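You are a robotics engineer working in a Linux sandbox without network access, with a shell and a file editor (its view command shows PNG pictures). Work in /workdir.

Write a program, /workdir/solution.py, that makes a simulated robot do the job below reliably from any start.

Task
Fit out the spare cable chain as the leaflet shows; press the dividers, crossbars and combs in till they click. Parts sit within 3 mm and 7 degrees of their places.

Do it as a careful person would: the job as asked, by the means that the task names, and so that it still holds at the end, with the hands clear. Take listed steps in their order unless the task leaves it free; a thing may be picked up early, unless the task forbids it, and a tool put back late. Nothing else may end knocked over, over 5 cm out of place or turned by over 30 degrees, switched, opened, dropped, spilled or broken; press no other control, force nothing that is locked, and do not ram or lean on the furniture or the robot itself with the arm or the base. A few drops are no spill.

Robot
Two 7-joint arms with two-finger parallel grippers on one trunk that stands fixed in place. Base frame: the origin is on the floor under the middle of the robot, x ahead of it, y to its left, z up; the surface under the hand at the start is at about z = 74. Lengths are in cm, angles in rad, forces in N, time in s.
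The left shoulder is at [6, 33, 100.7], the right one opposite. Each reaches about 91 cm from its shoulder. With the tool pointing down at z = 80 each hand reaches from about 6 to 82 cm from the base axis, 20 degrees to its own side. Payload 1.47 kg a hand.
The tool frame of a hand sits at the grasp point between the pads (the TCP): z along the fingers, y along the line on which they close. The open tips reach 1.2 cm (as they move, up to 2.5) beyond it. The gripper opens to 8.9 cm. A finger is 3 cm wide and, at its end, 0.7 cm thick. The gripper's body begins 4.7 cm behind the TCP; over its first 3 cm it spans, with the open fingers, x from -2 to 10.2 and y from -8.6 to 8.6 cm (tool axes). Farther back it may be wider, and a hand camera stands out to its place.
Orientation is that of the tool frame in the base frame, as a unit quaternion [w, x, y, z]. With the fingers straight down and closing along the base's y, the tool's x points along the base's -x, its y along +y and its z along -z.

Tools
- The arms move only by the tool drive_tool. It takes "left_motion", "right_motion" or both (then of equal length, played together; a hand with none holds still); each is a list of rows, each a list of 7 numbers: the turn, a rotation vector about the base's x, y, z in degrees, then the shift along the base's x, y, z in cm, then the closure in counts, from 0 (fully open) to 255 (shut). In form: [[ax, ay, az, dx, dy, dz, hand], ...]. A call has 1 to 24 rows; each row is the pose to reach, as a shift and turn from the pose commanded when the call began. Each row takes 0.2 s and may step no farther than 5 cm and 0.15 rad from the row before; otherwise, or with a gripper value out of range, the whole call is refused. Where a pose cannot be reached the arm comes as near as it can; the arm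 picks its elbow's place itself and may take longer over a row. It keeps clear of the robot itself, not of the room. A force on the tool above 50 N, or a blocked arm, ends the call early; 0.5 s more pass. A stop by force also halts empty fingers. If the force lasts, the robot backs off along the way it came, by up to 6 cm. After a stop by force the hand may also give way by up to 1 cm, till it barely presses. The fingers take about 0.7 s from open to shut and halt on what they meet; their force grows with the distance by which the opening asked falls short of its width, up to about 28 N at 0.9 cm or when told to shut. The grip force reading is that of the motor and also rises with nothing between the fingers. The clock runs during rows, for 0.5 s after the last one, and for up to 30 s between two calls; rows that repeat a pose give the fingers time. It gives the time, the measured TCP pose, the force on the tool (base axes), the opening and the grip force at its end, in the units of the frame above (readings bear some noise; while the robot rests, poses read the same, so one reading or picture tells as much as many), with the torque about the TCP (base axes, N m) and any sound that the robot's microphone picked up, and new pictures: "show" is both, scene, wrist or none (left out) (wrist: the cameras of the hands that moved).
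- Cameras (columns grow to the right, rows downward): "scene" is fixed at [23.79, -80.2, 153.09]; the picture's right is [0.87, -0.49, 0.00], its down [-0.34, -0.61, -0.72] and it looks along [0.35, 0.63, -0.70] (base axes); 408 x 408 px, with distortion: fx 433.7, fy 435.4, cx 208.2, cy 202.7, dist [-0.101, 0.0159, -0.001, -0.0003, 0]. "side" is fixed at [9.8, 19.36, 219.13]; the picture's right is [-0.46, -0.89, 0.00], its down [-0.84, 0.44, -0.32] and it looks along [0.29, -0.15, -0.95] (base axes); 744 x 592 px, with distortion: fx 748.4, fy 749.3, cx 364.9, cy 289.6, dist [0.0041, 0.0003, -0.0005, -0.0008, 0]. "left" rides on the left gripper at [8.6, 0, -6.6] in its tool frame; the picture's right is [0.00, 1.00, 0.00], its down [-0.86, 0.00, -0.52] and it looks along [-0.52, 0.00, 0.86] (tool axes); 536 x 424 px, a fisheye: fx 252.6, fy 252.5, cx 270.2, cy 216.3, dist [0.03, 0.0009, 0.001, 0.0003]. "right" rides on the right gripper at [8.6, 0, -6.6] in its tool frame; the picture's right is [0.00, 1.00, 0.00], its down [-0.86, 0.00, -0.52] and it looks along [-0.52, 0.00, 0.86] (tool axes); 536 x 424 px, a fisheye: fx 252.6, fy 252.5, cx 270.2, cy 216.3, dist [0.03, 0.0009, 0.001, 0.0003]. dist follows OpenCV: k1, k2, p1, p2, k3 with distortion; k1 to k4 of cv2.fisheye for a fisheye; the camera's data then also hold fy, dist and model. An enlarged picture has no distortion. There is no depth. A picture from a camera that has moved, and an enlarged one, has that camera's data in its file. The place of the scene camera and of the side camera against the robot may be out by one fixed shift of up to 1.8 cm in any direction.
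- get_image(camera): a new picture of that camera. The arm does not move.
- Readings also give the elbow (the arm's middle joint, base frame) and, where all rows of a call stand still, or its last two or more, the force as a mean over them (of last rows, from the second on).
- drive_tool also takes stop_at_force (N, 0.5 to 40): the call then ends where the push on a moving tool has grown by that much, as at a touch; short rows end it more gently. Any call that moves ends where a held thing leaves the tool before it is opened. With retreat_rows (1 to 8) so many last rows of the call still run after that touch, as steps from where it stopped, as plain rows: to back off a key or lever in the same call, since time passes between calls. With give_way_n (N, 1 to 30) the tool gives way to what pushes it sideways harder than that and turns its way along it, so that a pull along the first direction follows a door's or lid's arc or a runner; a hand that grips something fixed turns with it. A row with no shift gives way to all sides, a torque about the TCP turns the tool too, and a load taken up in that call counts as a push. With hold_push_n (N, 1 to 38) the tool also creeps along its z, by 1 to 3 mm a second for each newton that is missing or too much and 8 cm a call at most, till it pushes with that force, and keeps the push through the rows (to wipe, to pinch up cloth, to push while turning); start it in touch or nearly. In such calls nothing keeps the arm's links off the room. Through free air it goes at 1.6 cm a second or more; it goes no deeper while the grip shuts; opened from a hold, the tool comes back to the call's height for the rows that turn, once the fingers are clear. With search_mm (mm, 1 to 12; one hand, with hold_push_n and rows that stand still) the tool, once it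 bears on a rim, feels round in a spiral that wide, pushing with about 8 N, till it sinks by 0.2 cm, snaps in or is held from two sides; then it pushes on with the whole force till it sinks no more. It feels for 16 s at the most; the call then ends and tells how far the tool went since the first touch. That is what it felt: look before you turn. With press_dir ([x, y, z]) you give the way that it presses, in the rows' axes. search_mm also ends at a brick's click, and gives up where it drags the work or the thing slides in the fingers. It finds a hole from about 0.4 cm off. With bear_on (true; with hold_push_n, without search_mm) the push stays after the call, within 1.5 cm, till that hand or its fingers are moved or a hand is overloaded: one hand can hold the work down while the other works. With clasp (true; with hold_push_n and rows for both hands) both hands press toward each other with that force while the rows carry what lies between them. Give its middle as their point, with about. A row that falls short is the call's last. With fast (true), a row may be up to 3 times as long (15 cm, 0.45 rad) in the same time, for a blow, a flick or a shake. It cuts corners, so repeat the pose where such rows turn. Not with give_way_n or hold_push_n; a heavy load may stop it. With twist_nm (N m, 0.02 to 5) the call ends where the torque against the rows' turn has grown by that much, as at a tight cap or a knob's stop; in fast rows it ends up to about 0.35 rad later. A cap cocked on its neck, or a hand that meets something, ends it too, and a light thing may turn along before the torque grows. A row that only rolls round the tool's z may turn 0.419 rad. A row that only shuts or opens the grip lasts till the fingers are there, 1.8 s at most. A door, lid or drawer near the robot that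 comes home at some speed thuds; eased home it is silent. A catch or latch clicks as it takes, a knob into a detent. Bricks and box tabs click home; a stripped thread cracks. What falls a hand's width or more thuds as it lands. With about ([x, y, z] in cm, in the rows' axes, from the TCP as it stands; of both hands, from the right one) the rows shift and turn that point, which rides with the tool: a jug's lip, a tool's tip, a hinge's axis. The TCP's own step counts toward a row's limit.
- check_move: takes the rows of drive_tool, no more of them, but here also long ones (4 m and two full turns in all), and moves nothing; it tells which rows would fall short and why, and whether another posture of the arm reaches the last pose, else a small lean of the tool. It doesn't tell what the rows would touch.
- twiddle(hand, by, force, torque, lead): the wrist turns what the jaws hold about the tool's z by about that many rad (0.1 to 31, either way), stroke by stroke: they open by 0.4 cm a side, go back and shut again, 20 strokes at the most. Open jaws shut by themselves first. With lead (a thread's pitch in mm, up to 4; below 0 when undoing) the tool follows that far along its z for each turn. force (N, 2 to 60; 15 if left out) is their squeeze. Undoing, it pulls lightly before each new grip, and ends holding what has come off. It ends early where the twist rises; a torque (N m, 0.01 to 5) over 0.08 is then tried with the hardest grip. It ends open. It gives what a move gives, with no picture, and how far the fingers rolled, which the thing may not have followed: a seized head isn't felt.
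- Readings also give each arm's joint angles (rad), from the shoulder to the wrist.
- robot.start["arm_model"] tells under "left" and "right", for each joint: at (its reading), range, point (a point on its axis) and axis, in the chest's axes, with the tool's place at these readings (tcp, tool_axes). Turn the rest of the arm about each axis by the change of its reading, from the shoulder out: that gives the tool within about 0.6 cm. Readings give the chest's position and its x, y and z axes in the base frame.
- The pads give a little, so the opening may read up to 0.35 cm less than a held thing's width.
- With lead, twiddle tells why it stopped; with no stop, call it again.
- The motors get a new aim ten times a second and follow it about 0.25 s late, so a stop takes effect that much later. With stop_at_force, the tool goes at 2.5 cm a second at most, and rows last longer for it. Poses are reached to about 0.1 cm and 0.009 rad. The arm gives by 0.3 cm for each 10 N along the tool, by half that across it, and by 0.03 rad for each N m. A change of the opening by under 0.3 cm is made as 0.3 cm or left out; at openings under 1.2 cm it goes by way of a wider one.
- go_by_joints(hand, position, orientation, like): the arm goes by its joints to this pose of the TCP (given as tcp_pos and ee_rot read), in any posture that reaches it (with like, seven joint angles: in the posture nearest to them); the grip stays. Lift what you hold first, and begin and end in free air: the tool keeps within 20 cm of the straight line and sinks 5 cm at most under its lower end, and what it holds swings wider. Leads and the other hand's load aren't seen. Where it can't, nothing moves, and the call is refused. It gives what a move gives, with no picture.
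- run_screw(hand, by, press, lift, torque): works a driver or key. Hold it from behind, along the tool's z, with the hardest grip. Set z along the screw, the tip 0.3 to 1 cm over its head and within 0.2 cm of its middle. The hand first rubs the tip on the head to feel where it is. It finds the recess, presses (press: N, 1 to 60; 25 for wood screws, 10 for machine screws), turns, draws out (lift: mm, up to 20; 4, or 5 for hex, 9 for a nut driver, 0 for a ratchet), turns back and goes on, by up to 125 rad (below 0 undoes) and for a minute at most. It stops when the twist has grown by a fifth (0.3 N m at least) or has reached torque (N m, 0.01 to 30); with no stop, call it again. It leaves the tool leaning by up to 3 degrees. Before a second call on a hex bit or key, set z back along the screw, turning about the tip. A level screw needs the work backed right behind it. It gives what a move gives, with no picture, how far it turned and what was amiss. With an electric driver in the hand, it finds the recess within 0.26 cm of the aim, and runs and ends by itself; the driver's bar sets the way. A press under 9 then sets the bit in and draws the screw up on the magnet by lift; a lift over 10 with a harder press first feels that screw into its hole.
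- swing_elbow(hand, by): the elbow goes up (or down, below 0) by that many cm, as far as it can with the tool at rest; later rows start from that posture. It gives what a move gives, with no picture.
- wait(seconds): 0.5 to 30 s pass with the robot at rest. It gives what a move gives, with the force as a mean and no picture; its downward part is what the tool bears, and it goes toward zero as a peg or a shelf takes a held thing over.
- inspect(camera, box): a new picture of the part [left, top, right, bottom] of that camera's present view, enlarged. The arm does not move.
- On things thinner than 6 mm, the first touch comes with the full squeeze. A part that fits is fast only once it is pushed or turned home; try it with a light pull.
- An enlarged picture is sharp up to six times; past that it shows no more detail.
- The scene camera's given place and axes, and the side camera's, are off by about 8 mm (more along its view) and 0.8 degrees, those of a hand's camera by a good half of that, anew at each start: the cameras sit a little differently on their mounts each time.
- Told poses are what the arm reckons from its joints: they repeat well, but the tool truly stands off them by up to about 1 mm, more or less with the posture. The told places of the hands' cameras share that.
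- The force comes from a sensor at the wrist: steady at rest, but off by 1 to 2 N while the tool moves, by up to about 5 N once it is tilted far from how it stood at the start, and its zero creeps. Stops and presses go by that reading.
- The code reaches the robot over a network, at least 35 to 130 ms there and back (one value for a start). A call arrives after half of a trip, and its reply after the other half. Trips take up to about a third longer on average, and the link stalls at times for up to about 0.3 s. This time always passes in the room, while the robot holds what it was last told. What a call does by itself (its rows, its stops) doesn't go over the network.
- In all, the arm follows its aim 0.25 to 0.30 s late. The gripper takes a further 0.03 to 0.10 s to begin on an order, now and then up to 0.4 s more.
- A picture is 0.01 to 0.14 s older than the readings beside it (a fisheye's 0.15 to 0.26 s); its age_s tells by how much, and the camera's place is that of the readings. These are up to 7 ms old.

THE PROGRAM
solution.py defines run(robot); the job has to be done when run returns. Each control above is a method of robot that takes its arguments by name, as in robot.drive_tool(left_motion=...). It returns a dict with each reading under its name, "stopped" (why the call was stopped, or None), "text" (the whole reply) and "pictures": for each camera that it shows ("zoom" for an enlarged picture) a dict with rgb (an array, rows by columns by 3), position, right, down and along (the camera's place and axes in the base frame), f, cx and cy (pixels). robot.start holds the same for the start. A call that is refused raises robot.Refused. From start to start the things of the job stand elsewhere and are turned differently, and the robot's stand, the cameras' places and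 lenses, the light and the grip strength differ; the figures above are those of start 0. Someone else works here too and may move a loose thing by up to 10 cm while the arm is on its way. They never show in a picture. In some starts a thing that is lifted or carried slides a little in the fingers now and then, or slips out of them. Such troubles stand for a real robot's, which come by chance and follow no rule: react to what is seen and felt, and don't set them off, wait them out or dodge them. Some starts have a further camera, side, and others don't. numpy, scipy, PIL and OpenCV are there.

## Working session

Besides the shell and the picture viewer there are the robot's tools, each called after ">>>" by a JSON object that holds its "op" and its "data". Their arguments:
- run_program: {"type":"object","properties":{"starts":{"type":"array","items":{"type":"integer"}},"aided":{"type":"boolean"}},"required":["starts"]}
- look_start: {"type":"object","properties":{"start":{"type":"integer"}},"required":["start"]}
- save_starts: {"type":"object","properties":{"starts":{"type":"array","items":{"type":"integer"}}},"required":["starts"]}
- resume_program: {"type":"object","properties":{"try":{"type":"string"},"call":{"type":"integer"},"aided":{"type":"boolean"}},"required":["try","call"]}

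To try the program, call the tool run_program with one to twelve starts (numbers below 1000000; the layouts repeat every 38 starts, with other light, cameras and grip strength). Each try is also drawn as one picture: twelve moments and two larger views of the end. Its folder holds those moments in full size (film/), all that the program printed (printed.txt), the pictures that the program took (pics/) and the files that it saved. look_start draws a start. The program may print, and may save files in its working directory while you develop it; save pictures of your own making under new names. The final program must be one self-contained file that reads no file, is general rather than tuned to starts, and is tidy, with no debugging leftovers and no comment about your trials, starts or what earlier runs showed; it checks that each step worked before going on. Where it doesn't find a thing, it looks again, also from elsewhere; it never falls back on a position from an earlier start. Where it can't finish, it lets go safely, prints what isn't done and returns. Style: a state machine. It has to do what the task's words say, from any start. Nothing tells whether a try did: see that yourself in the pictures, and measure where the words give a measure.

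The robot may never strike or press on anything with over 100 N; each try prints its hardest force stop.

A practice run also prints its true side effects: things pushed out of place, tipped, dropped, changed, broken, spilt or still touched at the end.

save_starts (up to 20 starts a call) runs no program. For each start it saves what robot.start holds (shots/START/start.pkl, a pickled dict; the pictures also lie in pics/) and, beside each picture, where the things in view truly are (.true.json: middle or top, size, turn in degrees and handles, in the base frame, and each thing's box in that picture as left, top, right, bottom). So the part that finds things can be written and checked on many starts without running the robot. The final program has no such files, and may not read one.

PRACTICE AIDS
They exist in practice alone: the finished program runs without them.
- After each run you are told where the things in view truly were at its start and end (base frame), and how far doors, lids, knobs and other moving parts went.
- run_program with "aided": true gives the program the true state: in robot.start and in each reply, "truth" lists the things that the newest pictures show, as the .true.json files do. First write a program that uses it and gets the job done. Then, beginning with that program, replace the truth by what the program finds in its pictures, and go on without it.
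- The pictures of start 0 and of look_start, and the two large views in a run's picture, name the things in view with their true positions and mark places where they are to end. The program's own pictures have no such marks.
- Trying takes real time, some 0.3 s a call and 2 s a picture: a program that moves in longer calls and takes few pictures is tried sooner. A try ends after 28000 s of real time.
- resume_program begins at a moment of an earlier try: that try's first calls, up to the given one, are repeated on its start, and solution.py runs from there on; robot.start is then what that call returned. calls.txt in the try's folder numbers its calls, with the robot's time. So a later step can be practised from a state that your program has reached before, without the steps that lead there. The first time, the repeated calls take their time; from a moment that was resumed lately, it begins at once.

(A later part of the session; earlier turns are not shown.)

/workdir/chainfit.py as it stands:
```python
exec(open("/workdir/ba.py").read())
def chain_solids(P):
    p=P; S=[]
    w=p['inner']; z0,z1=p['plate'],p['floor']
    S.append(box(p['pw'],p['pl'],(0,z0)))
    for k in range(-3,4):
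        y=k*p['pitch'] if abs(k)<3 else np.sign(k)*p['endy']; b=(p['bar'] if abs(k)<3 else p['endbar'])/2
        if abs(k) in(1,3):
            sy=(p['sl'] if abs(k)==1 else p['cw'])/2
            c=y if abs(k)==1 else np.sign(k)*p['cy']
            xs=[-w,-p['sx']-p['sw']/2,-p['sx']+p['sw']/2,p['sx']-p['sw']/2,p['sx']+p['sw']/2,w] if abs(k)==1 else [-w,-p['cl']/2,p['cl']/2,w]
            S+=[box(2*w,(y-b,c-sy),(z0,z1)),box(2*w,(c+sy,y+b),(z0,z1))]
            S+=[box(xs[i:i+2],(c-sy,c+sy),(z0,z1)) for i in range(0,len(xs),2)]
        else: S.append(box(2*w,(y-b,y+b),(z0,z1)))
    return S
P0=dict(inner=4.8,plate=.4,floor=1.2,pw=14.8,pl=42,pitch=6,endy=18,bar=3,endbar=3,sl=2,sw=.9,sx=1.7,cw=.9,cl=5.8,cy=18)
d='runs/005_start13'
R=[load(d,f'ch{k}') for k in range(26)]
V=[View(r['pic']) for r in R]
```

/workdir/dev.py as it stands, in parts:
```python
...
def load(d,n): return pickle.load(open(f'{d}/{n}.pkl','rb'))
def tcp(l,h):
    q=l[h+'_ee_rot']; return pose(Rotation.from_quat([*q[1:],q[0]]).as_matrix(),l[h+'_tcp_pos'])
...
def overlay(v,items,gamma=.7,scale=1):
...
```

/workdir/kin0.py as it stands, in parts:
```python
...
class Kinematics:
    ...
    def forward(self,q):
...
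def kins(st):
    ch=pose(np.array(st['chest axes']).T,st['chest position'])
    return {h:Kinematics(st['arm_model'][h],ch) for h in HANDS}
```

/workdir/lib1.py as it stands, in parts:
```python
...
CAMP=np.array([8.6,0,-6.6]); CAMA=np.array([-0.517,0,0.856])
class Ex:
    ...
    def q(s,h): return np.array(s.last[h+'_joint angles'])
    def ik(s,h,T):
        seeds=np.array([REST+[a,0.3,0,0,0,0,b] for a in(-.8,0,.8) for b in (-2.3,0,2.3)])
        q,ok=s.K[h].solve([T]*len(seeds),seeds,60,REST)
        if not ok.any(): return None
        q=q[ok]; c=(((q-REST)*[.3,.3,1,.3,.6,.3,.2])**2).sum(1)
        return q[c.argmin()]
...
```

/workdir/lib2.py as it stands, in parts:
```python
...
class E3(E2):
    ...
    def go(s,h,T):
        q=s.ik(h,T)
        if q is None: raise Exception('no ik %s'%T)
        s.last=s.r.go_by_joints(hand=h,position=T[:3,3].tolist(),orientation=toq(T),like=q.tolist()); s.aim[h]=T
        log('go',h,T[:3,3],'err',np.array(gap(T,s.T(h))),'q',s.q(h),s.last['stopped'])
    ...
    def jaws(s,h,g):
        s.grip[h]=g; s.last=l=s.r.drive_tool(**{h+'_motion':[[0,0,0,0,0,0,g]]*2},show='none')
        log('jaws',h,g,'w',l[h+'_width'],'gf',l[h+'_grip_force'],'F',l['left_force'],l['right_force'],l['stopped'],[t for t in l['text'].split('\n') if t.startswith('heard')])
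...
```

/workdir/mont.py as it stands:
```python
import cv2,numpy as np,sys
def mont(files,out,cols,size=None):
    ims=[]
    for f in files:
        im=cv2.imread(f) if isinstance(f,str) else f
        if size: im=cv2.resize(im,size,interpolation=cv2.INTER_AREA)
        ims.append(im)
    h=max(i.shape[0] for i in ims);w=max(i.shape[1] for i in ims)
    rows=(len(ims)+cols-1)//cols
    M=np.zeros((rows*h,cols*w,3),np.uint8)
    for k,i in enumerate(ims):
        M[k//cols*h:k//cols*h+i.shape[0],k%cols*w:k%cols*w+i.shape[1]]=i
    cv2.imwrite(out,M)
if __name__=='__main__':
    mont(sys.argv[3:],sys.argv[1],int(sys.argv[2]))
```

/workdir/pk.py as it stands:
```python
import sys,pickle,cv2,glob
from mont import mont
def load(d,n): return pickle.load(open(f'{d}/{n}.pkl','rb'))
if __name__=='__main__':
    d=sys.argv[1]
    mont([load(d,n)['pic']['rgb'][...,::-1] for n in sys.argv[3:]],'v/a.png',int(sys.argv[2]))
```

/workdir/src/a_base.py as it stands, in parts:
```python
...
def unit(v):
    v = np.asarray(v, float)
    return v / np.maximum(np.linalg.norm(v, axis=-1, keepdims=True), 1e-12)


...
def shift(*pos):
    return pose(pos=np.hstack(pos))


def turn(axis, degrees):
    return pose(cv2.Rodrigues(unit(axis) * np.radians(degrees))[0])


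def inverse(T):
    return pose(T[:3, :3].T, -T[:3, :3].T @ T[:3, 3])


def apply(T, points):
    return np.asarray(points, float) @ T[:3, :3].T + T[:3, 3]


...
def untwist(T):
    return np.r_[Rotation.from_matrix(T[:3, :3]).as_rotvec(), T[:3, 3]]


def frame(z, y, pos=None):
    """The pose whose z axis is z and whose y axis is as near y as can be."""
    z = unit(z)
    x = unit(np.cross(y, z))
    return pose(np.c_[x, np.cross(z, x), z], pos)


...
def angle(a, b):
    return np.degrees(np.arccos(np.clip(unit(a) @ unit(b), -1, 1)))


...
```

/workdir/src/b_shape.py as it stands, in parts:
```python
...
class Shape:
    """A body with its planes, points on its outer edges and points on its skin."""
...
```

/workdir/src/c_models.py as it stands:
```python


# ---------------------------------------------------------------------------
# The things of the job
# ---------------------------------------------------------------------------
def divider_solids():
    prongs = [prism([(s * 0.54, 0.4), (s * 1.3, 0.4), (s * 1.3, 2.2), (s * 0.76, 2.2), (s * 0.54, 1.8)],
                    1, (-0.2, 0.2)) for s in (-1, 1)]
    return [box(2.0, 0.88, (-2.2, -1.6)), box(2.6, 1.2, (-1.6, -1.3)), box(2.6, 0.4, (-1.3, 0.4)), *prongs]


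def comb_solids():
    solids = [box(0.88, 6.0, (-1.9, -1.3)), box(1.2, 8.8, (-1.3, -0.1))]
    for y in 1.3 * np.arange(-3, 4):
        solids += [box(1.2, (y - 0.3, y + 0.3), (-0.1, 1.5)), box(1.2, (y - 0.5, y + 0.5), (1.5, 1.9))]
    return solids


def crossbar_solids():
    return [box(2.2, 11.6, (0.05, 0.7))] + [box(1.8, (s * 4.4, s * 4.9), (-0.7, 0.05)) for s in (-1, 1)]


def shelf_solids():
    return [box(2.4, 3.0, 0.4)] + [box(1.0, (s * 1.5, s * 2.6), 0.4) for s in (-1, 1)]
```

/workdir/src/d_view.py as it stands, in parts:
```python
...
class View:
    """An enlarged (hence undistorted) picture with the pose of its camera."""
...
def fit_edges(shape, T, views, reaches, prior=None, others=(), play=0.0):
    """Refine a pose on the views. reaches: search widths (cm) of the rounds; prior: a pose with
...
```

```bash
cd /workdir && cut -c1-230 runs/010*/log.txt; python3 pk.py runs/010_start13 4 aseen asc aB aover at ap ain bin
```

```text
go left [44.95  2.55 84.65] err [0.07 0.15] q [ 0.53  0.24  0.14  2.11 -0.05  0.79 -0.35] None
jaws left 140 w 4.03 gf 0.0 F [0.1, -0.8, 0.1] [0.0, 0.2, 0.2] None []
mv left err [-0.1  -0.55 -0.2 ] F [0.3, -0.3, 0.3] w 4.03 {}  []
jaws left 255 w 2.59 gf 27.3 F [-0.1, -0.1, 0.5] [0.0, 0.0, 0.2] None []
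mv left err [-0.2   0.05  0.6 ] F [-0.2, -0.5, 0.1] w 2.59 {}  []
held aA [ 0.81  0.49 -0.43] [-0.98 -0.18 -0.35] 0.87
go left [40.  0. 86.] err [0.06 0.21] q [0.42 0.06 0.17 2.45 1.4  0.62 0.97] None
go right [ 40.05 -10.72  91.66] err [0.04 0.17] q [ 0.22 -0.18 -0.03  2.58  1.2   1.    0.91] None
jaws right 140 w 3.95 gf 0.1 F [-0.2, 0.0, 0.3] [-0.9, -0.2, 1.2] None []
mv right err [-0.72 -0.63 -0.3 ] F [-0.8, -0.8, 1.3] w 3.95 {}  []
seen [-0.2  -0.06  0.16  2.37 -0.85  2.67] 0.8585526130517405
mv right err [-0.25 -0.19 -0.3 ] F [-0.2, -0.3, 0.7] w 3.95 {}  []
jaws right 255 w 2.59 gf 28.0 F [0.5, 0.1, -0.2] [-1.5, -0.3, 1.0] None []
jaws left 134 w 4.23 gf 0.0 F [-0.3, -0.1, 0.4] [-0.6, -0.6, 0.8] None []
mv left err [-0.4   0.27  0.07] F [-0.1, 0.2, -0.1] w 4.23 {}  []
held aB [ 0.42 -0.22 -0.48] [ 1.28  1.55 -1.18] 0.80
go left [ 35.  40. 100.] err [0.04 0.26] q [-0.15 -0.62 -0.07  2.5  -0.04  1.26 -0.2 ] None
go right [55.   -6.4  88.68] err [0.04 0.31] q [ 0.43  0.37  0.08  1.8  -0.05  0.97  0.52] None
mv right err [0.84 0.44 0.43] F [0.4, 0.1, 0.1] w 2.59 {}  []
mv right err [ 0.54 -0.06  6.13] F [0.3, 0.1, 0.7] w 2.59 {'stop_at_force': 3} stopped in row 8 (right hand): the force on the tool changed []
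mv right err [1.04 0.34 6.13] F [-0.1, -0.3, 0.6] w 2.59 {'stop_at_force': 8} stopped in row 6 (right hand): the force on the tool changed []
mv right err [0.64 0.74 6.03] F [0.4, 0.4, 0.3] w 2.59 {'stop_at_force': 12} stopped in row 8 (right hand): the force on the tool changed []
mv right err [1.14 0.54 5.93] F [-0.4, -0.1, 1.0] w 2.59 {'stop_at_force': 16} stopped in row 10 (right hand): the force on the tool change []
mv right err [0.54 0.84 5.93] F [0.4, -0.2, 0.5] w 2.59 {'stop_at_force': 20} stopped in row 12 (right hand): the force on the tool change []
mv right err [3.44 1.34 5.93] F [-0.1, -0.4, 1.0] w 2.59 {'stop_at_force': 25} stopped in row 15 (right hand): the force on the tool change []
mv right err [16.74  2.04  0.33] F [9.0, -3.8, 24.1] w 2.59 {'stop_at_force': 30}  []
jaws right 151 w 3.6 gf 0.0 F [-0.1, -0.3, 0.5] [0.0, -0.1, 0.1] None []
mv right err [ 3.94  1.44 20.03] F [-0.2, -0.2, 0.1] w 3.64 {}  []
mv right err [ 4.04  1.64 79.73] F [0.0, -0.2, 0.3] w 3.64 {}  []
go right [ 32.45 -17.53  84.65] err [0.06 0.22] q [ 0.43 -0.36  0.11  2.78  0.06  0.72  0.71] None
jaws right 140 w 4.03 gf 0.1 F [0.2, -0.5, 0.0] [0.2, -0.1, 0.2] None []
mv right err [-0.11 -0.03 -0.2 ] F [0.2, 0.0, 0.0] w 4.03 {}  []
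jaws right 255 w 2.59 gf 27.9 F [0.1, -0.2, 0.1] [0.2, -0.1, 0.0] None []
mv right err [-0.31  0.17 -0.2 ] F [0.0, -0.2, -0.1] w 2.59 {}  []
held bA [ 6.05  0.59 -3.66] [ 0.47 -2.03 -0.25] 0.66
go right [40.  0. 86.] err [0.08 0.18] q [0.45 0.06 0.14 2.45 1.4  0.63 0.96] None
go left [39.8  11.37 90.74] err [0.04 0.42] q [ 0.09 -0.14  0.04  2.61  1.29  1.06  0.71] None
jaws left 140 w 3.92 gf 0.1 F [-0.2, 0.5, 0.1] [-0.7, -0.6, 0.6] None []
mv left err [-0.1  -0.1  -0.06] F [-0.2, 0.4, 0.2] w 3.92 {}  []
seen [-0.5  -0.08  0.68 -1.9  -0.44 -0.19] 0.9569483300535554
mv left err [ 0.29  0.31 -0.3 ] F [0.3, 0.5, 0.0] w 3.92 {}  []
jaws left 255 w 2.59 gf 27.7 F [-2.7, 0.9, 0.9] [1.9, -0.8, 0.0] None []
jaws right 134 w 4.23 gf 0.2 F [-0.1, 0.4, 0.2] [-0.5, -0.5, 1.0] None []
mv right err [-0.2   0.33 -0.43] F [-0.5, -0.9, 0.8] w 4.23 {}  []
held bB [-0.91  0.22  0.36] [-1.29  0.68 -0.34] 0.89
go right [ 35. -40. 100.] err [0.08 0.4 ] q [-0.15 -0.63 -0.07  2.5  -0.04  1.26 -0.2 ] None
go left [58.57 -6.16 88.59] err [0.05 0.34] q [ 0.61  0.74  0.05  1.2  -0.03  1.22  0.65] None
mv left err [ 0.26 -0.04  0.7 ] F [-0.4, -0.7, 0.7] w 2.59 {}  []
mv left err [ 0.36  0.16 11.5 ] F [0.3, -0.3, 0.7] w 2.59 {'stop_at_force': 3} stopped in row 4 (left hand): the force on the tool changed  []
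mv left err [ 1.26 -0.94 11.3 ] F [-0.4, 0.7, 7.8] w 2.59 {'hold_push_n': 8}  []
mv left err [ 1.66 -1.14 11.2 ] F [-1.3, 1.5, 11.8] w 2.59 {'hold_push_n': 12}  []
mv left err [ 3.26 -1.44 10.6 ] F [-1.4, 1.7, 16.1] w 2.59 {'hold_push_n': 16}  []
mv left err [ 5.16 -1.54 10.1 ] F [0.7, 2.1, 19.7] w 2.59 {'hold_push_n': 20}  []
mv left err [ 6.16 -1.84  9.8 ] F [-0.7, 2.6, 24.7] w 2.59 {'hold_push_n': 25}  []
mv left err [ 7.66 -2.54  9.2 ] F [-0.9, 3.3, 29.0] w 2.59 {'hold_push_n': 30}  []
jaws left 151 w 3.6 gf 0.1 F [0.1, -0.1, -0.3] [0.0, -0.2, 0.2] None []
mv left err [-0.14  0.06 24.5 ] F [0.0, -0.5, -0.4] w 3.6 {}  []
mv left err [-0.54  0.16 83.9 ] F [0.5, 0.0, -0.4] w 3.6 {}  []
```

View /workdir/v/a.png

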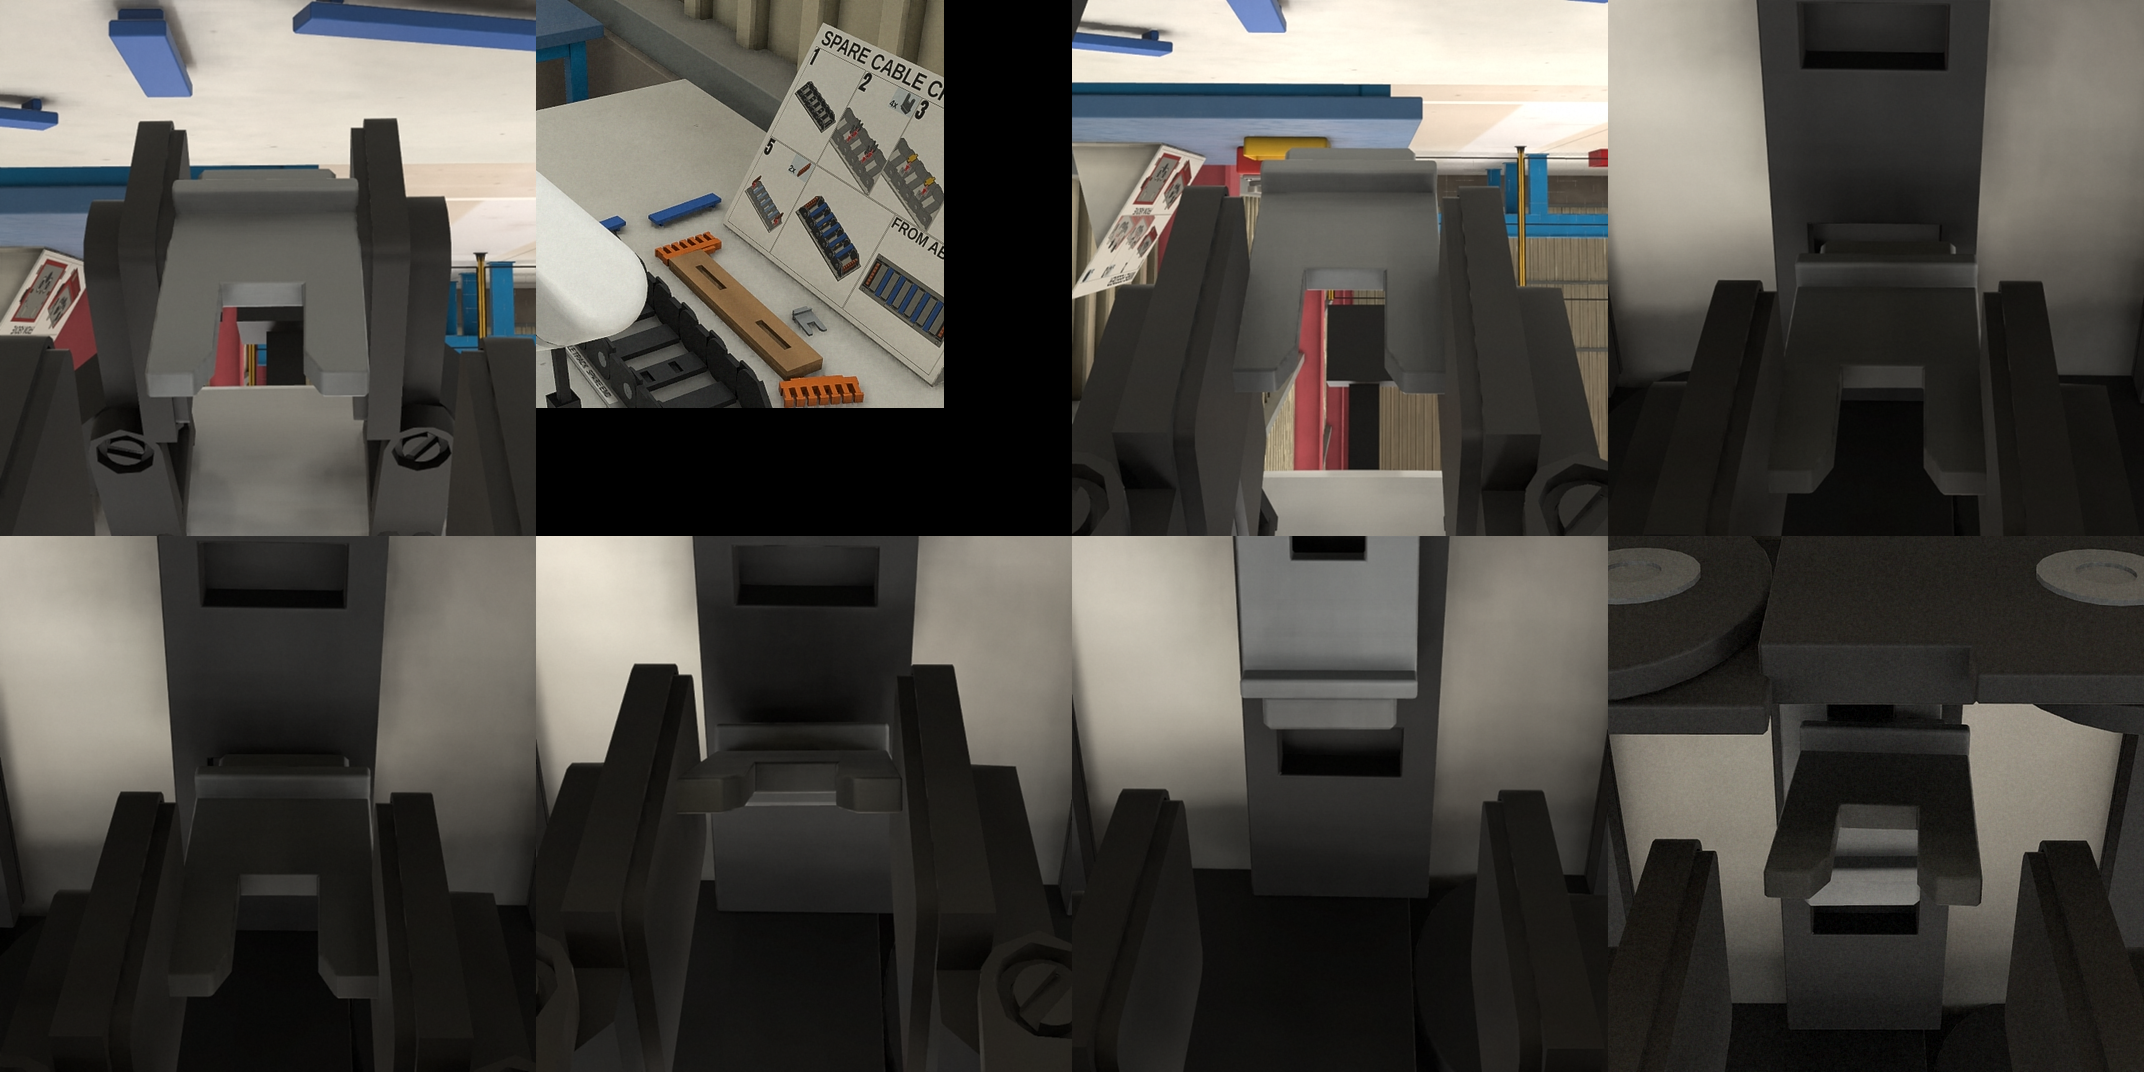

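```bash
cd /workdir && cat > t.py <<'EOF'
exec(open('/workdir/kin0.py').read())
import pickle
np.set_printoptions(precision=2,suppress=True,linewidth=200)
K=kins(pickle.load(open('shots/0/start.pkl','rb')))
def C(h,q,off):
    T,P,A=K[h].forward(np.array(q)); T,P,A=T[0],P[0],A[0]
    tip=T[:3,3]+T[:3,2]*off
    Jt=np.cross(A,tip-P).T/100; J=np.vstack([np.cross(A,T[:3,3]-P).T/100,A.T])
    return J@np.diag(1/np.array([1500,1500,1000,1000,1000,800,800.]))@Jt.T*1000
print(C('left',[0.32,0.43,0.07,1.92,-0.03,0.79,0.41],2.5)@[-9.8,3.7,22.3],'obs .6,-.1,11.6')
print(C('left',[0.32,0.43,0.07,1.94,-0.04,0.76,0.42],2.5)@[-7.2,3,14.6],'obs -.1,.1,7.3')
print(C('right',[0.43,0.47,0.08,1.85,-0.05,0.8,0.52],5)@[9,-3.8,24.1],'obs 16.2,1.5,20.3')
print(C('left',[0.61,0.81,0.05,1.26,-0.03,1.08,0.65],5)@[-.9,3.3,29],'obs 7.4,-2.5,?')
print(C('left',[0.61,0.81,0.05,1.26,-0.03,1.08,0.65],5))
EOF
python3 t.py
cat > t2.py <<'EOF'
exec(open('/workdir/chainfit.py').read())
exec(open('/workdir/src/c_models.py').read())
P,TC,C,_=pickle.load(open('chain13.pkl','rb'))
CH=Shape(chain_solids(P),.1,.03,skin=5); DIV=Shape(divider_solids(),.05,.05)
ims=[]
for n in ('aover','at'):
    r=load('runs/010_start13',n); v=View(r['pic'],C['right'])
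    S=TC[0]@shift(-1.8,-6.2,.86+1.6)@turn(Z,90); D=shift(0,0,1.2 if n=='aover' else .6)@S
    f=fit_edges(DIV,D,[v],[.2,.1,.05,.03]); g=fit_edges(CH,TC[0],[v],[.2,.1,.05,.03],prior=(TC[0],[.002]*3+[.2,.2,.03]),others=[(DIV,f.T)])
    print(f.score,g.score,untwist(inverse(TC[0])@g.T)*10,'plug',apply(inverse(g.T)@f.T,[0,0,-2.2]),np.degrees(untwist(inverse(S)@f.T)[:3]))
    ims.append(overlay(v,[(DIV,f.T),(CH,g.T)],.45,1.5))
mont(ims,'v/a.png',2)
EOF
python3 t2.py
```

```text
[ 2.18 -1.09  4.82 -3.09 -8.2  -0.34] obs .6,-.1,11.6
[ 1.23 -0.48  2.85 -1.59 -4.55 -0.02] obs -.1,.1,7.3
[  9.3   -0.04  10.72   9.96 -25.19  -6.21] obs 16.2,1.5,20.3
[  5.91  -2.71  12.74 -13.87 -20.69   1.7 ] obs 7.4,-2.5,?
[[ 0.42  0.21  0.19]
 [ 0.21  0.53 -0.15]
 [ 0.23 -0.18  0.47]
 [-0.13  0.74 -0.57]
 [-0.82  0.13 -0.75]
 [ 0.47  0.6   0.  ]]
0.6431297320624927 0.6974400203726379 [-0.002  0.    -0.007  0.309  0.67   0.065] plug [-1.583 -6.428  1.705] [-1.03   0.956  1.2  ]
0.6869994925423739 0.6388213830307811 [-0.014 -0.002 -0.     0.266 -0.194  0.494] plug [-1.403 -6.346  1.569] [7.439 1.401 1.261]
```

View /workdir/v/a.png

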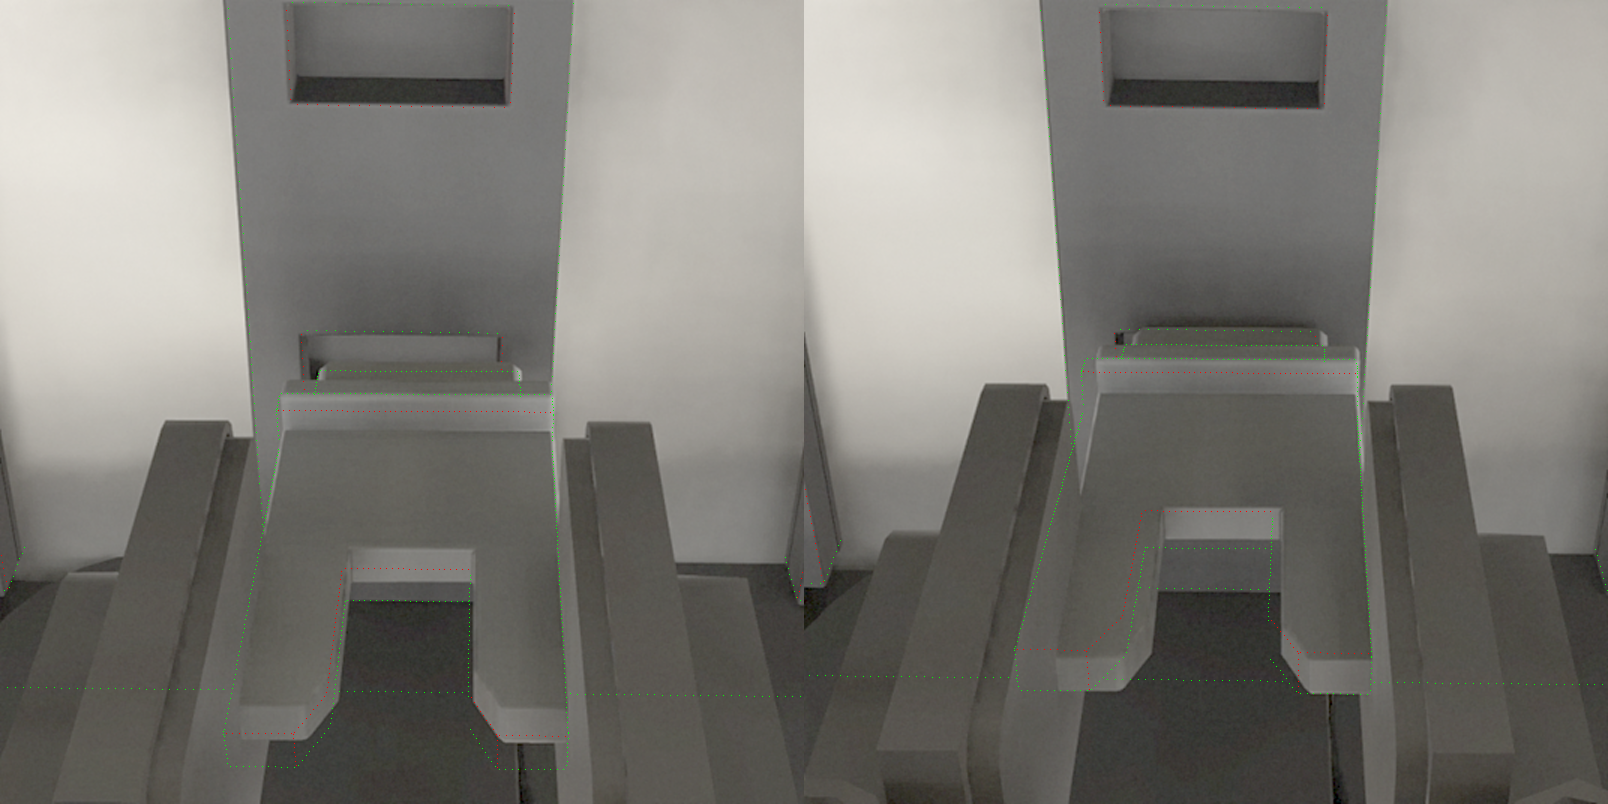

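```bash
cd /workdir && python3 -c "
exec(open('dev.py').read())
ims=[]
for n in ['fright0','fright120','fright255','zright0','zright180','zleft255']:
    r=load('runs/007_start13',n); ims.append((255*(r['pic']['rgb']/255.)**.55).astype(np.uint8)[...,::-1]); print(n,r['pic']['rgb'].shape,r['pic']['f'],r['last'][r['cam']+'_width'],r['pic']['right'],r['pic']['position'])
mont(ims,'v/a.png',3)
"
```

```text
fright0 (536, 536, 3) 244.9 8.89 [-0.866  0.501 -0.001] [ 19.18 -45.1   93.2 ]
fright120 (536, 536, 3) 244.9 4.69 [-0.866  0.501 -0.001] [ 19.18 -45.1   93.2 ]
fright255 (536, 536, 3) 244.9 0.0 [-0.866  0.501 -0.001] [ 19.18 -45.1   93.2 ]
zright0 (536, 536, 3) 484.8 8.89 [-0.866  0.501 -0.001] [ 19.18 -45.1   93.2 ]
zright180 (536, 536, 3) 998.9 2.55 [-0.866  0.501 -0.001] [ 19.18 -45.1   93.2 ]
zleft255 (536, 536, 3) 998.9 0.0 [0.867 0.499 0.001] [19.18 45.03 93.21]
```

View /workdir/v/a.png

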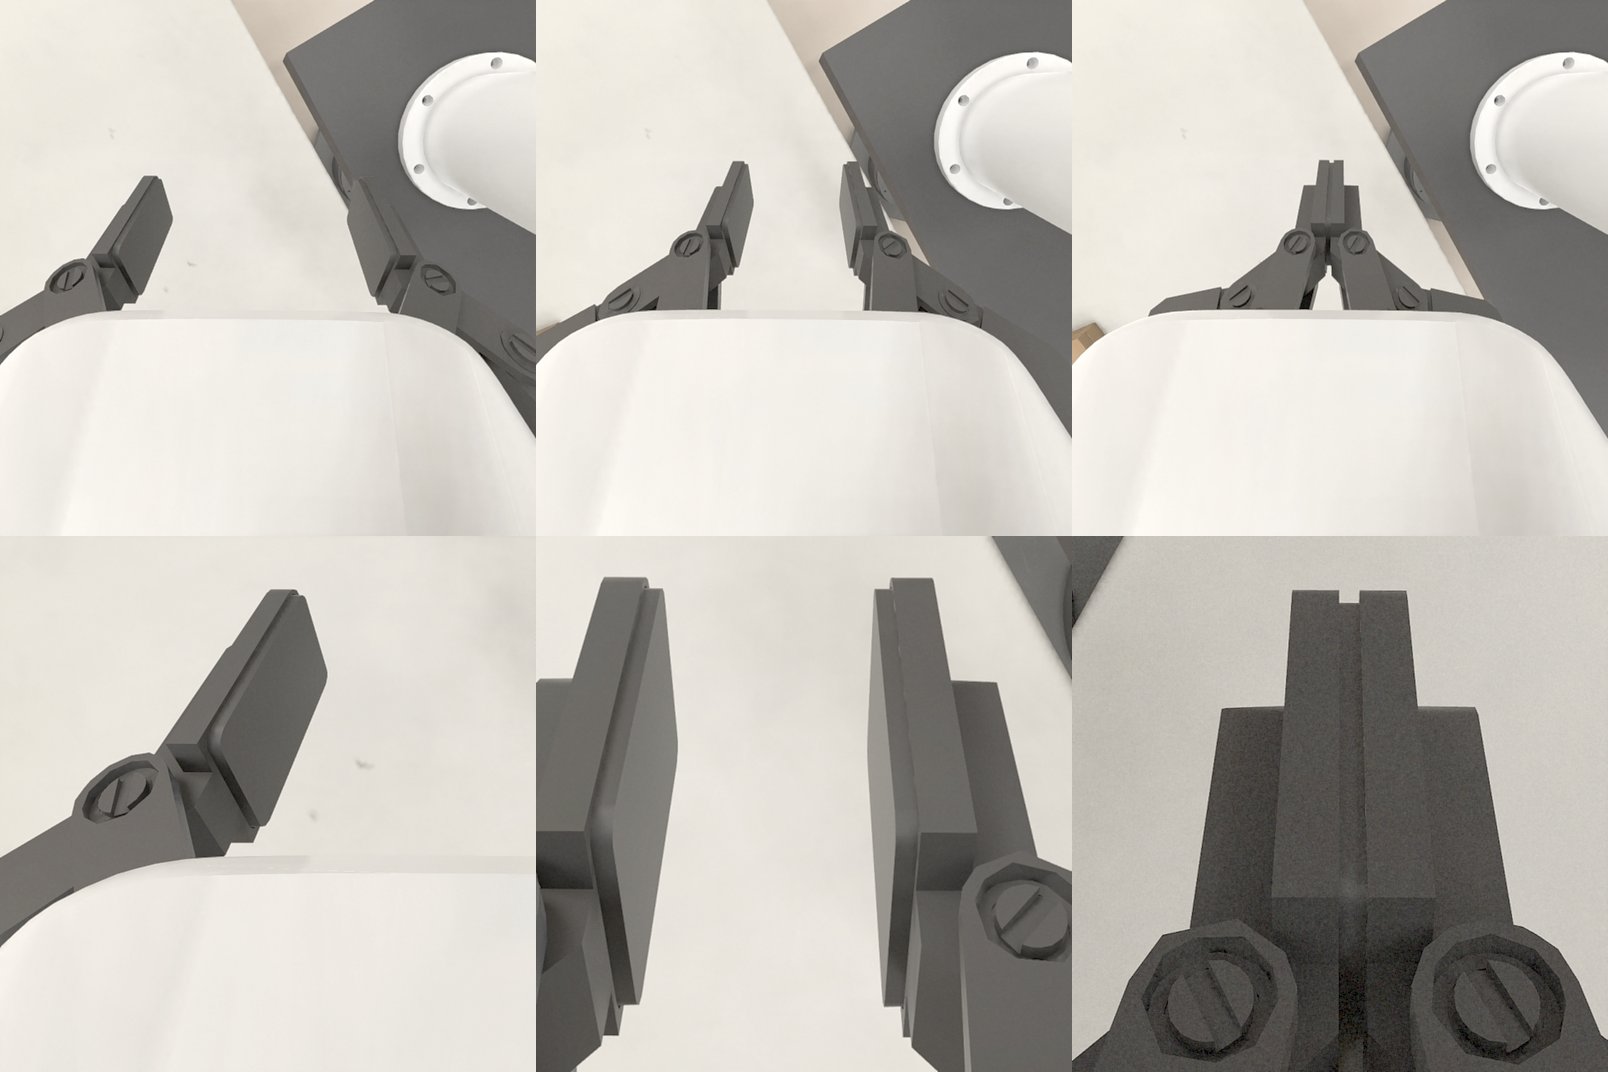

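```bash
cd /workdir && cat > t.py <<'EOF'
exec(open('/workdir/dev.py').read())
st=pickle.load(open('shots/13/start.pkl','rb'))
M={}
for h in HANDS:
    p=st['pictures'][h]; print({k:v for k,v in p.items() if k!='rgb'})
    M[h]=inverse(tcp(st,h))@frame(p['along'],p['down'],p['position']); print(M[h])
def rel(p,box):
    u=np.array([(box[0]+box[2])/2-p['cx'],(box[1]+box[3])/2-p['cy']])/[p['f'],p['fy']]
    xy=cv2.fisheye.undistortPoints(u.reshape(1,1,2),np.eye(3),np.array(p['dist'],float)).ravel()
    return unit([*xy,1])
for d,ns in (('runs/010_start13',['aA','aseen','aB','aover','ain','bA','bseen','bB','bover','bin']),('runs/007_start13',['zright0','zleft0','fleft0'])):
  for n in ns:
    r=load(d,n); h=r['cam']; p=r['pic']; T=tcp(r['last'],h); Zm=frame(p['along'],p['down'],p['position'])
    a=rel(st['pictures'][h],[int(b) for b in r['box']]); R=inverse(T@M[h])@Zm
    F1=frame(a,Y); x=unit(X-a*a[0]); F2=frame(a,np.cross(a,x)); F3=turn(np.cross(Z,a),angle(Z,a))
    print(n,h,a,*[np.degrees(untwist(inverse(F)@R)[:3]).round(2) for F in (F1,F2,F3)],(Zm[:3,3]-apply(T,[8.65,0,-6.6]))*10,p['cx'],p['cy'])
EOF
python3 t.py
```

```text
{'position': array([ 34.54,  16.89, 111.62]), 'right': array([-0.002,  1.   , -0.001]), 'down': array([0.857, 0.002, 0.516]), 'along': array([ 0.516,  0.   , -0.857]), 'f': 252.6, 'cx': 270.2, 'cy': 216.3, 'fy': 252.5, 'dist': array([0.03 , 0.001, 0.001, 0.   ]), 'model': 'fisheye', 'age_s': 0.207}
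[[-0.    -0.856 -0.518  8.493]
 [ 1.     0.    -0.001 -0.013]
 [ 0.001 -0.518  0.856 -6.663]
 [ 0.     0.     0.     1.   ]]
{'position': array([ 33.23, -20.11, 112.48]), 'right': array([ 0.001,  1.   , -0.   ]), 'down': array([ 0.855, -0.001,  0.518]), 'along': array([ 0.518, -0.   , -0.855]), 'f': 252.6, 'cx': 270.2, 'cy': 216.3, 'fy': 252.5, 'dist': array([0.03 , 0.001, 0.001, 0.   ]), 'model': 'fisheye', 'age_s': 0.172}
[[ 0.001 -0.855 -0.518  8.5  ]
 [ 1.     0.001  0.001 -0.057]
 [-0.    -0.518  0.855 -6.63 ]
 [ 0.     0.     0.     1.   ]]
aA left [0.003 0.313 0.95 ] [18.38 -0.15 -0.11] [18.38 -0.14 -0.06] [18.38 -0.14 -0.08] [ 1.438 -0.022  0.25 ] 264.5 -51.6
aseen right [-0.032  0.04   0.999] [2.39 1.81 0.11] [2.4  1.81 0.04] [2.39 1.81 0.07] [ 1.118 -0.583  0.236] 308.8 216.8
aB right [-0.034  0.162  0.986] [9.44 2.   0.17] [ 9.45  1.97 -0.16] [9.44 1.99 0.  ] [ 1.127 -0.489  0.141] 305.4 93.1
aover right [-0.036  0.076  0.996] [4.45 2.02 0.14] [ 4.45  2.02 -0.02] [4.45 2.02 0.06] [ 0.88  -0.81  -0.254] 307.8 184.6
ain right [-0.026  0.104  0.994] [5.93 1.58 0.14] [ 5.93  1.57 -0.02] [5.93 1.58 0.06] [ 0.947 -0.34  -0.018] 297.2 154.2
bA right [-0.032  0.285  0.958] [16.7   1.85  0.32] [16.71  1.77 -0.22] [16.7   1.81  0.05] [ 1.238 -0.937  0.172] 305.0 -49.6
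bseen left [0.003 0.042 0.999] [ 2.38 -0.12  0.05] [ 2.38 -0.12  0.06] [ 2.38 -0.12  0.06] [ 1.197 -0.712  0.307] 264.0 218.7
bB left [0.003 0.176 0.984] [10.15 -0.08  0.02] [10.15 -0.08  0.06] [10.15 -0.08  0.04] [ 1.055 -0.116  0.613] 264.6 96.0
bover left [0.011 0.072 0.997] [ 4.14 -0.56 -0.04] [ 4.14 -0.55  0.01] [ 4.14 -0.55 -0.02] [ 0.856 -0.165 -0.907] 256.5 195.5
bin left [0.013 0.062 0.998] [ 3.66 -0.64 -0.  ] [ 3.66 -0.64  0.05] [ 3.66 -0.64  0.02] [ 0.955 -0.269  0.292] 254.4 204.8
zright0 right [-0.319  0.389  0.864] [22.79 19.94  4.09] [24.16 18.26 -3.89] [23.5  19.1   0.05] [ 0.976 -0.178  0.322] 516.3 -26.4
zleft0 left [-0.319  0.389  0.864] [22.71 20.03  4.08] [24.08 18.36 -3.9 ] [23.41 19.2   0.03] [ 1.374 -0.5    0.932] 516.3 -26.4
fleft0 left [-0.001  0.313  0.95 ] [18.33  0.08  0.05] [18.33  0.08  0.04] [18.33  0.08  0.05] [ 1.374 -0.5    0.932] 268.3 135.3
```

```bash
cd /workdir && df -h . | tail -1; ls runs/010_start13/pics | head -8; cat runs/010_start13/pics/*zoom*.json | head -c 600; echo; cat > t.py <<'EOF'
exec(open('/workdir/lib1.py').read())
st=pickle.load(open('shots/13/start.pkl','rb')); K=kins(st)
x=Ex.__new__(Ex); x.K=K
for h,s in (('left',1),('right',-1)):
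  for cx,cy in ((46,44),(74,44),(72,11),(49,13)):
    for yaw in (0,):
        T=turn(Z,180+yaw)@turn(Y,31.1)@DOWN; T[:3,3]=np.array([cx,cy*s,114])-T[:3,:3]@CAMP
        print(h,T[:3,3],T[:3,:3]@CAMA,x.ik(h,T))
import glob
print(np.array([[*pickle.load(open(f,'rb'))['pictures']['left']['rgb'].shape,*[pickle.load(open(f,'rb'))['pictures'][h][k] for h in HANDS for k in ('f','cx','cy')]] for f in sorted(glob.glob('shots/*/start.pkl'))[:6]]))
EOF
python3 t.py
```

```text
/dev/vda        252G  1.9G   80G   3% /
000_left.json
000_left.png
000_right.json
000_right.png
000_scene.json
000_scene.png
000_side.json
000_side.png
{"position": [49.41, -4.94, 93.32], "right": [-0.8654, -0.5011, -0.0002], "down": [-0.4289, 0.7405, 0.5174], "along": [-0.2592, 0.4479, -0.8557], "f": 884.3, "cx": 264.5, "cy": -51.6, "age_s": 0.206}{"position": [40.09, -18.12, 86.29], "right": [-0.9999, -0.0061, 0.0096], "down": [0.0089, 0.1009, 0.9948], "along": [-0.0071, 0.9949, -0.1009], "f": 1187.8, "cx": 308.8, "cy": 216.8, "age_s": 0.193}{"position": [16.6, -79.97, 142.66], "right": [0.8799, -0.4751, 0.0], "down": [-0.2831, -0.5243, -0.8031], "along": [0.3816, 0.7067, -0.5958], "f": 948.8, "cx": 131.2, "cy": 323.3, "age_s": 0.03}{"posit
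left [ 42.05  44.   103.91] [-0.  0. -1.] [-0.19 -0.75 -0.16  2.66  0.1   0.71 -0.4 ]
left [ 70.05  44.   103.91] [-0.  0. -1.] [-0.19  0.22 -0.    1.77  0.17  0.62 -0.3 ]
left [ 68.05  11.   103.91] [-0.  0. -1.] [ 0.38  0.26  0.01  1.7  -0.31  0.69  0.58]
left [ 45.05  13.   103.91] [-0.  0. -1.] [ 0.29 -0.48  0.26  2.46 -0.25  0.69  0.7 ]
right [ 42.05 -44.   103.91] [-0.  0. -1.] [-0.19 -0.75 -0.16  2.66  0.1   0.71 -0.4 ]
right [ 70.05 -44.   103.91] [-0.  0. -1.] [-0.19  0.22 -0.    1.77  0.17  0.62 -0.3 ]
right [ 68.05 -11.   103.91] [-0.  0. -1.] [ 0.38  0.26  0.01  1.7  -0.31  0.69  0.58]
right [ 45.05 -13.   103.91] [-0.  0. -1.] [ 0.29 -0.48  0.26  2.46 -0.25  0.69  0.7 ]
[[424.  536.    3.  252.6 270.2 216.3 252.6 270.2 216.3]
 [424.  536.    3.  252.6 270.2 216.3 252.6 270.2 216.3]
 [424.  536.    3.  252.6 270.2 216.3 252.6 270.2 216.3]
 [424.  536.    3.  252.6 270.2 216.3 252.6 270.2 216.3]
 [424.  536.    3.  252.6 270.2 216.3 252.6 270.2 216.3]
 [424.  536.    3.  252.6 270.2 216.3 252.6 270.2 216.3]]
```

```bash
cd /workdir && cat > solution.py <<'EOF'
exec(open('/workdir/lib2.py').read())
def run(robot):
    x=E3(robot); out=[]; truth={}
    def spot(h,cx,cy):
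        s=1 if h=='left' else -1
        T=turn(Z,180)@turn(Y,31.1)@DOWN; T[:3,3]=np.array([cx,cy*s,114])-T[:3,:3]@CAMP; return T
    def snap(h,box,kind,k):
        r=robot.inspect(camera=h,box=box); p=dict(r['pictures']['zoom']); p['rgb']=cv2.imencode('.png',p['rgb'])[1]
        for t in r.get('truth') or []: truth[(t['name'],tuple(t.get('centre',())))]=t
        out.append(dict(pic=p,hand=h,kind=kind,k=k,T=x.T(h),w=x.last[h+'_width'],q=x.q(h),box=box))
    x.go('right',spot('right',46,44))
    for h in HANDS:
        for k,(cx,cy,g) in enumerate(((46,44,0),(74,44,110),(72,11,200),(49,13,255))):
            x.go(h,spot(h,cx,cy)); x.jaws(h,g)
            if g==0: snap(h,[135,245,245,355],'f',k); snap(h,[295,245,405,355],'f',k)
            else: snap(h,[195,225,345,375] if g<150 else [210,235,330,355],'f',k)
            if g<200: x.jaws(h,255)
            for u in (185,355):
                for v in (131,286): snap(h,[u-95,v-95,u+95,v+95],'t',k)
        if h=='left': x.go(h,spot(h,46,44))
    pickle.dump(dict(views=out,truth=list(truth.values()),start={k:v for k,v in robot.start.items()}),open('survey.pkl','wb'))
EOF
```

```text
(no output)
```

>>> {"op": "run_program", "data": {"starts": [0], "aided": true}}

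```text
start 0: the program ran to its end; ended at 42 s after 64 calls; force stops 0; side effects: none; picture: runs/011_start0/film.png
truly, at the start (base frame, cm): chain shelf middle [73.6, -27.3, 76.1], turned -90.0 degrees; chain shelf middle [73.7, -33.9, 76.1], turned -90.0 degrees; chain divider middle [61.2, -19.3, 75.6], turned 101.0 degrees; chain divider middle [71.5, -49.0, 74.4], turned 37.0 degrees; chain divider middle [43.2, -42.5, 74.4], turned -123.0 degrees; chain divider middle [63.6, -3.2, 75.7], turned -112.0 degrees; chain crossbar middle [62.2, 34.1, 74.7], turned -1.0 degrees; chain crossbar middle [48.9, -1.3, 74.7], turned -27.0 degrees; chain crossbar middle [88.8, 26.5, 74.7], turned -128.0 degrees; chain crossbar middle [35.4, 15.5, 74.7], turned -162.0 degrees; chain crossbar middle [44.0, 35.5, 74.7], turned -7.0 degrees; tie comb middle [71.2, 34.7, 74.6], turned 68.0 degrees; tie comb middle [78.6, 21.8, 74.6], turned 139.0 degrees; divider holder middle [66.9, -30.6, 74.9], turned -90.0 degrees
truly, at the end (base frame, cm): chain shelf middle [73.6, -27.3, 76.1], turned -90.0 degrees; chain shelf middle [73.7, -33.9, 76.1], turned -90.0 degrees; chain divider middle [61.2, -19.3, 75.6], turned 101.0 degrees; chain divider middle [71.5, -49.0, 74.4], turned 37.0 degrees; chain divider middle [43.2, -42.5, 74.4], turned -123.0 degrees; chain divider middle [63.6, -3.2, 75.7], turned -112.0 degrees; chain crossbar middle [62.2, 34.1, 74.7], turned -1.0 degrees; chain crossbar middle [48.9, -1.3, 74.7], turned -27.0 degrees; chain crossbar middle [88.8, 26.5, 74.7], turned -128.0 degrees; chain crossbar middle [35.4, 15.5, 74.7], turned -162.0 degrees; chain crossbar middle [44.0, 35.5, 74.7], turned -7.0 degrees; tie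 comb middle [71.2, 34.7, 74.6], turned 68.0 degrees; tie comb middle [78.6, 21.8, 74.6], turned 139.0 degrees; divider holder middle [66.9, -30.6, 74.9], turned -90.0 degrees; comb holder middle [76.0, 0.0, 74.8], turned -90.0 degrees
```

```bash
cd /workdir && cat > t.py <<'EOF'
exec(open('/workdir/dev.py').read())
S=pickle.load(open(glob.glob('runs/011*/survey.pkl')[0],'rb'))
ims=[cv2.imdecode(v['pic']['rgb'],1)[...,::-1] for v in S['views'] if v['kind']=='t']
out=[]
for i in range(0,32,4): out.append(np.vstack([np.hstack([ims[i],ims[i+2]]),np.hstack([ims[i+1],ims[i+3]])]))
mont(out,'v/a.png',4,(500,500))
mont([cv2.imdecode(v['pic']['rgb'],1)[...,::-1] for v in S['views'] if v['kind']=='f'],'v/b.png',5,(300,300))
for v in S['views'][:6]: print(v['pic']['f'],v['pic']['cx'],v['pic']['cy'])
for v in S['views'][::5]:
    p=v['pic']; M=inverse(v['T'])@frame(p['along'],p['down'],p['position']); print(np.degrees(untwist(M)[:3]),(p['position']-apply(v['T'],[8.6,0,-6.6]))*10)
EOF
python3 t.py
```

```text
961.5 630.8 -110.4
961.5 -93.2 -110.0
487.9 513.2 513.5
507.9 513.1 63.3
488.4 23.6 513.5
508.6 23.6 63.3
[-24.388 -24.382  87.429] [-0.79   0.504  0.56 ]
[-24.392 -24.377  87.428] [-0.79   0.504  0.56 ]
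[-24.469 -24.404  87.484] [-0.742  0.743  0.862]
[-24.414 -24.348  87.473] [-0.842  0.4    0.762]
[-24.367 -24.48   87.41 ] [-0.748  0.61   0.787]
[-24.423 -24.334  87.478] [-0.69   0.573  0.56 ]
[-24.475 -24.344  87.568] [-0.441  0.639  0.462]
[-24.386 -24.363  87.506] [-0.984  0.7    0.237]
[-24.445 -24.475  87.47 ] [-0.753  0.574  0.211]
```

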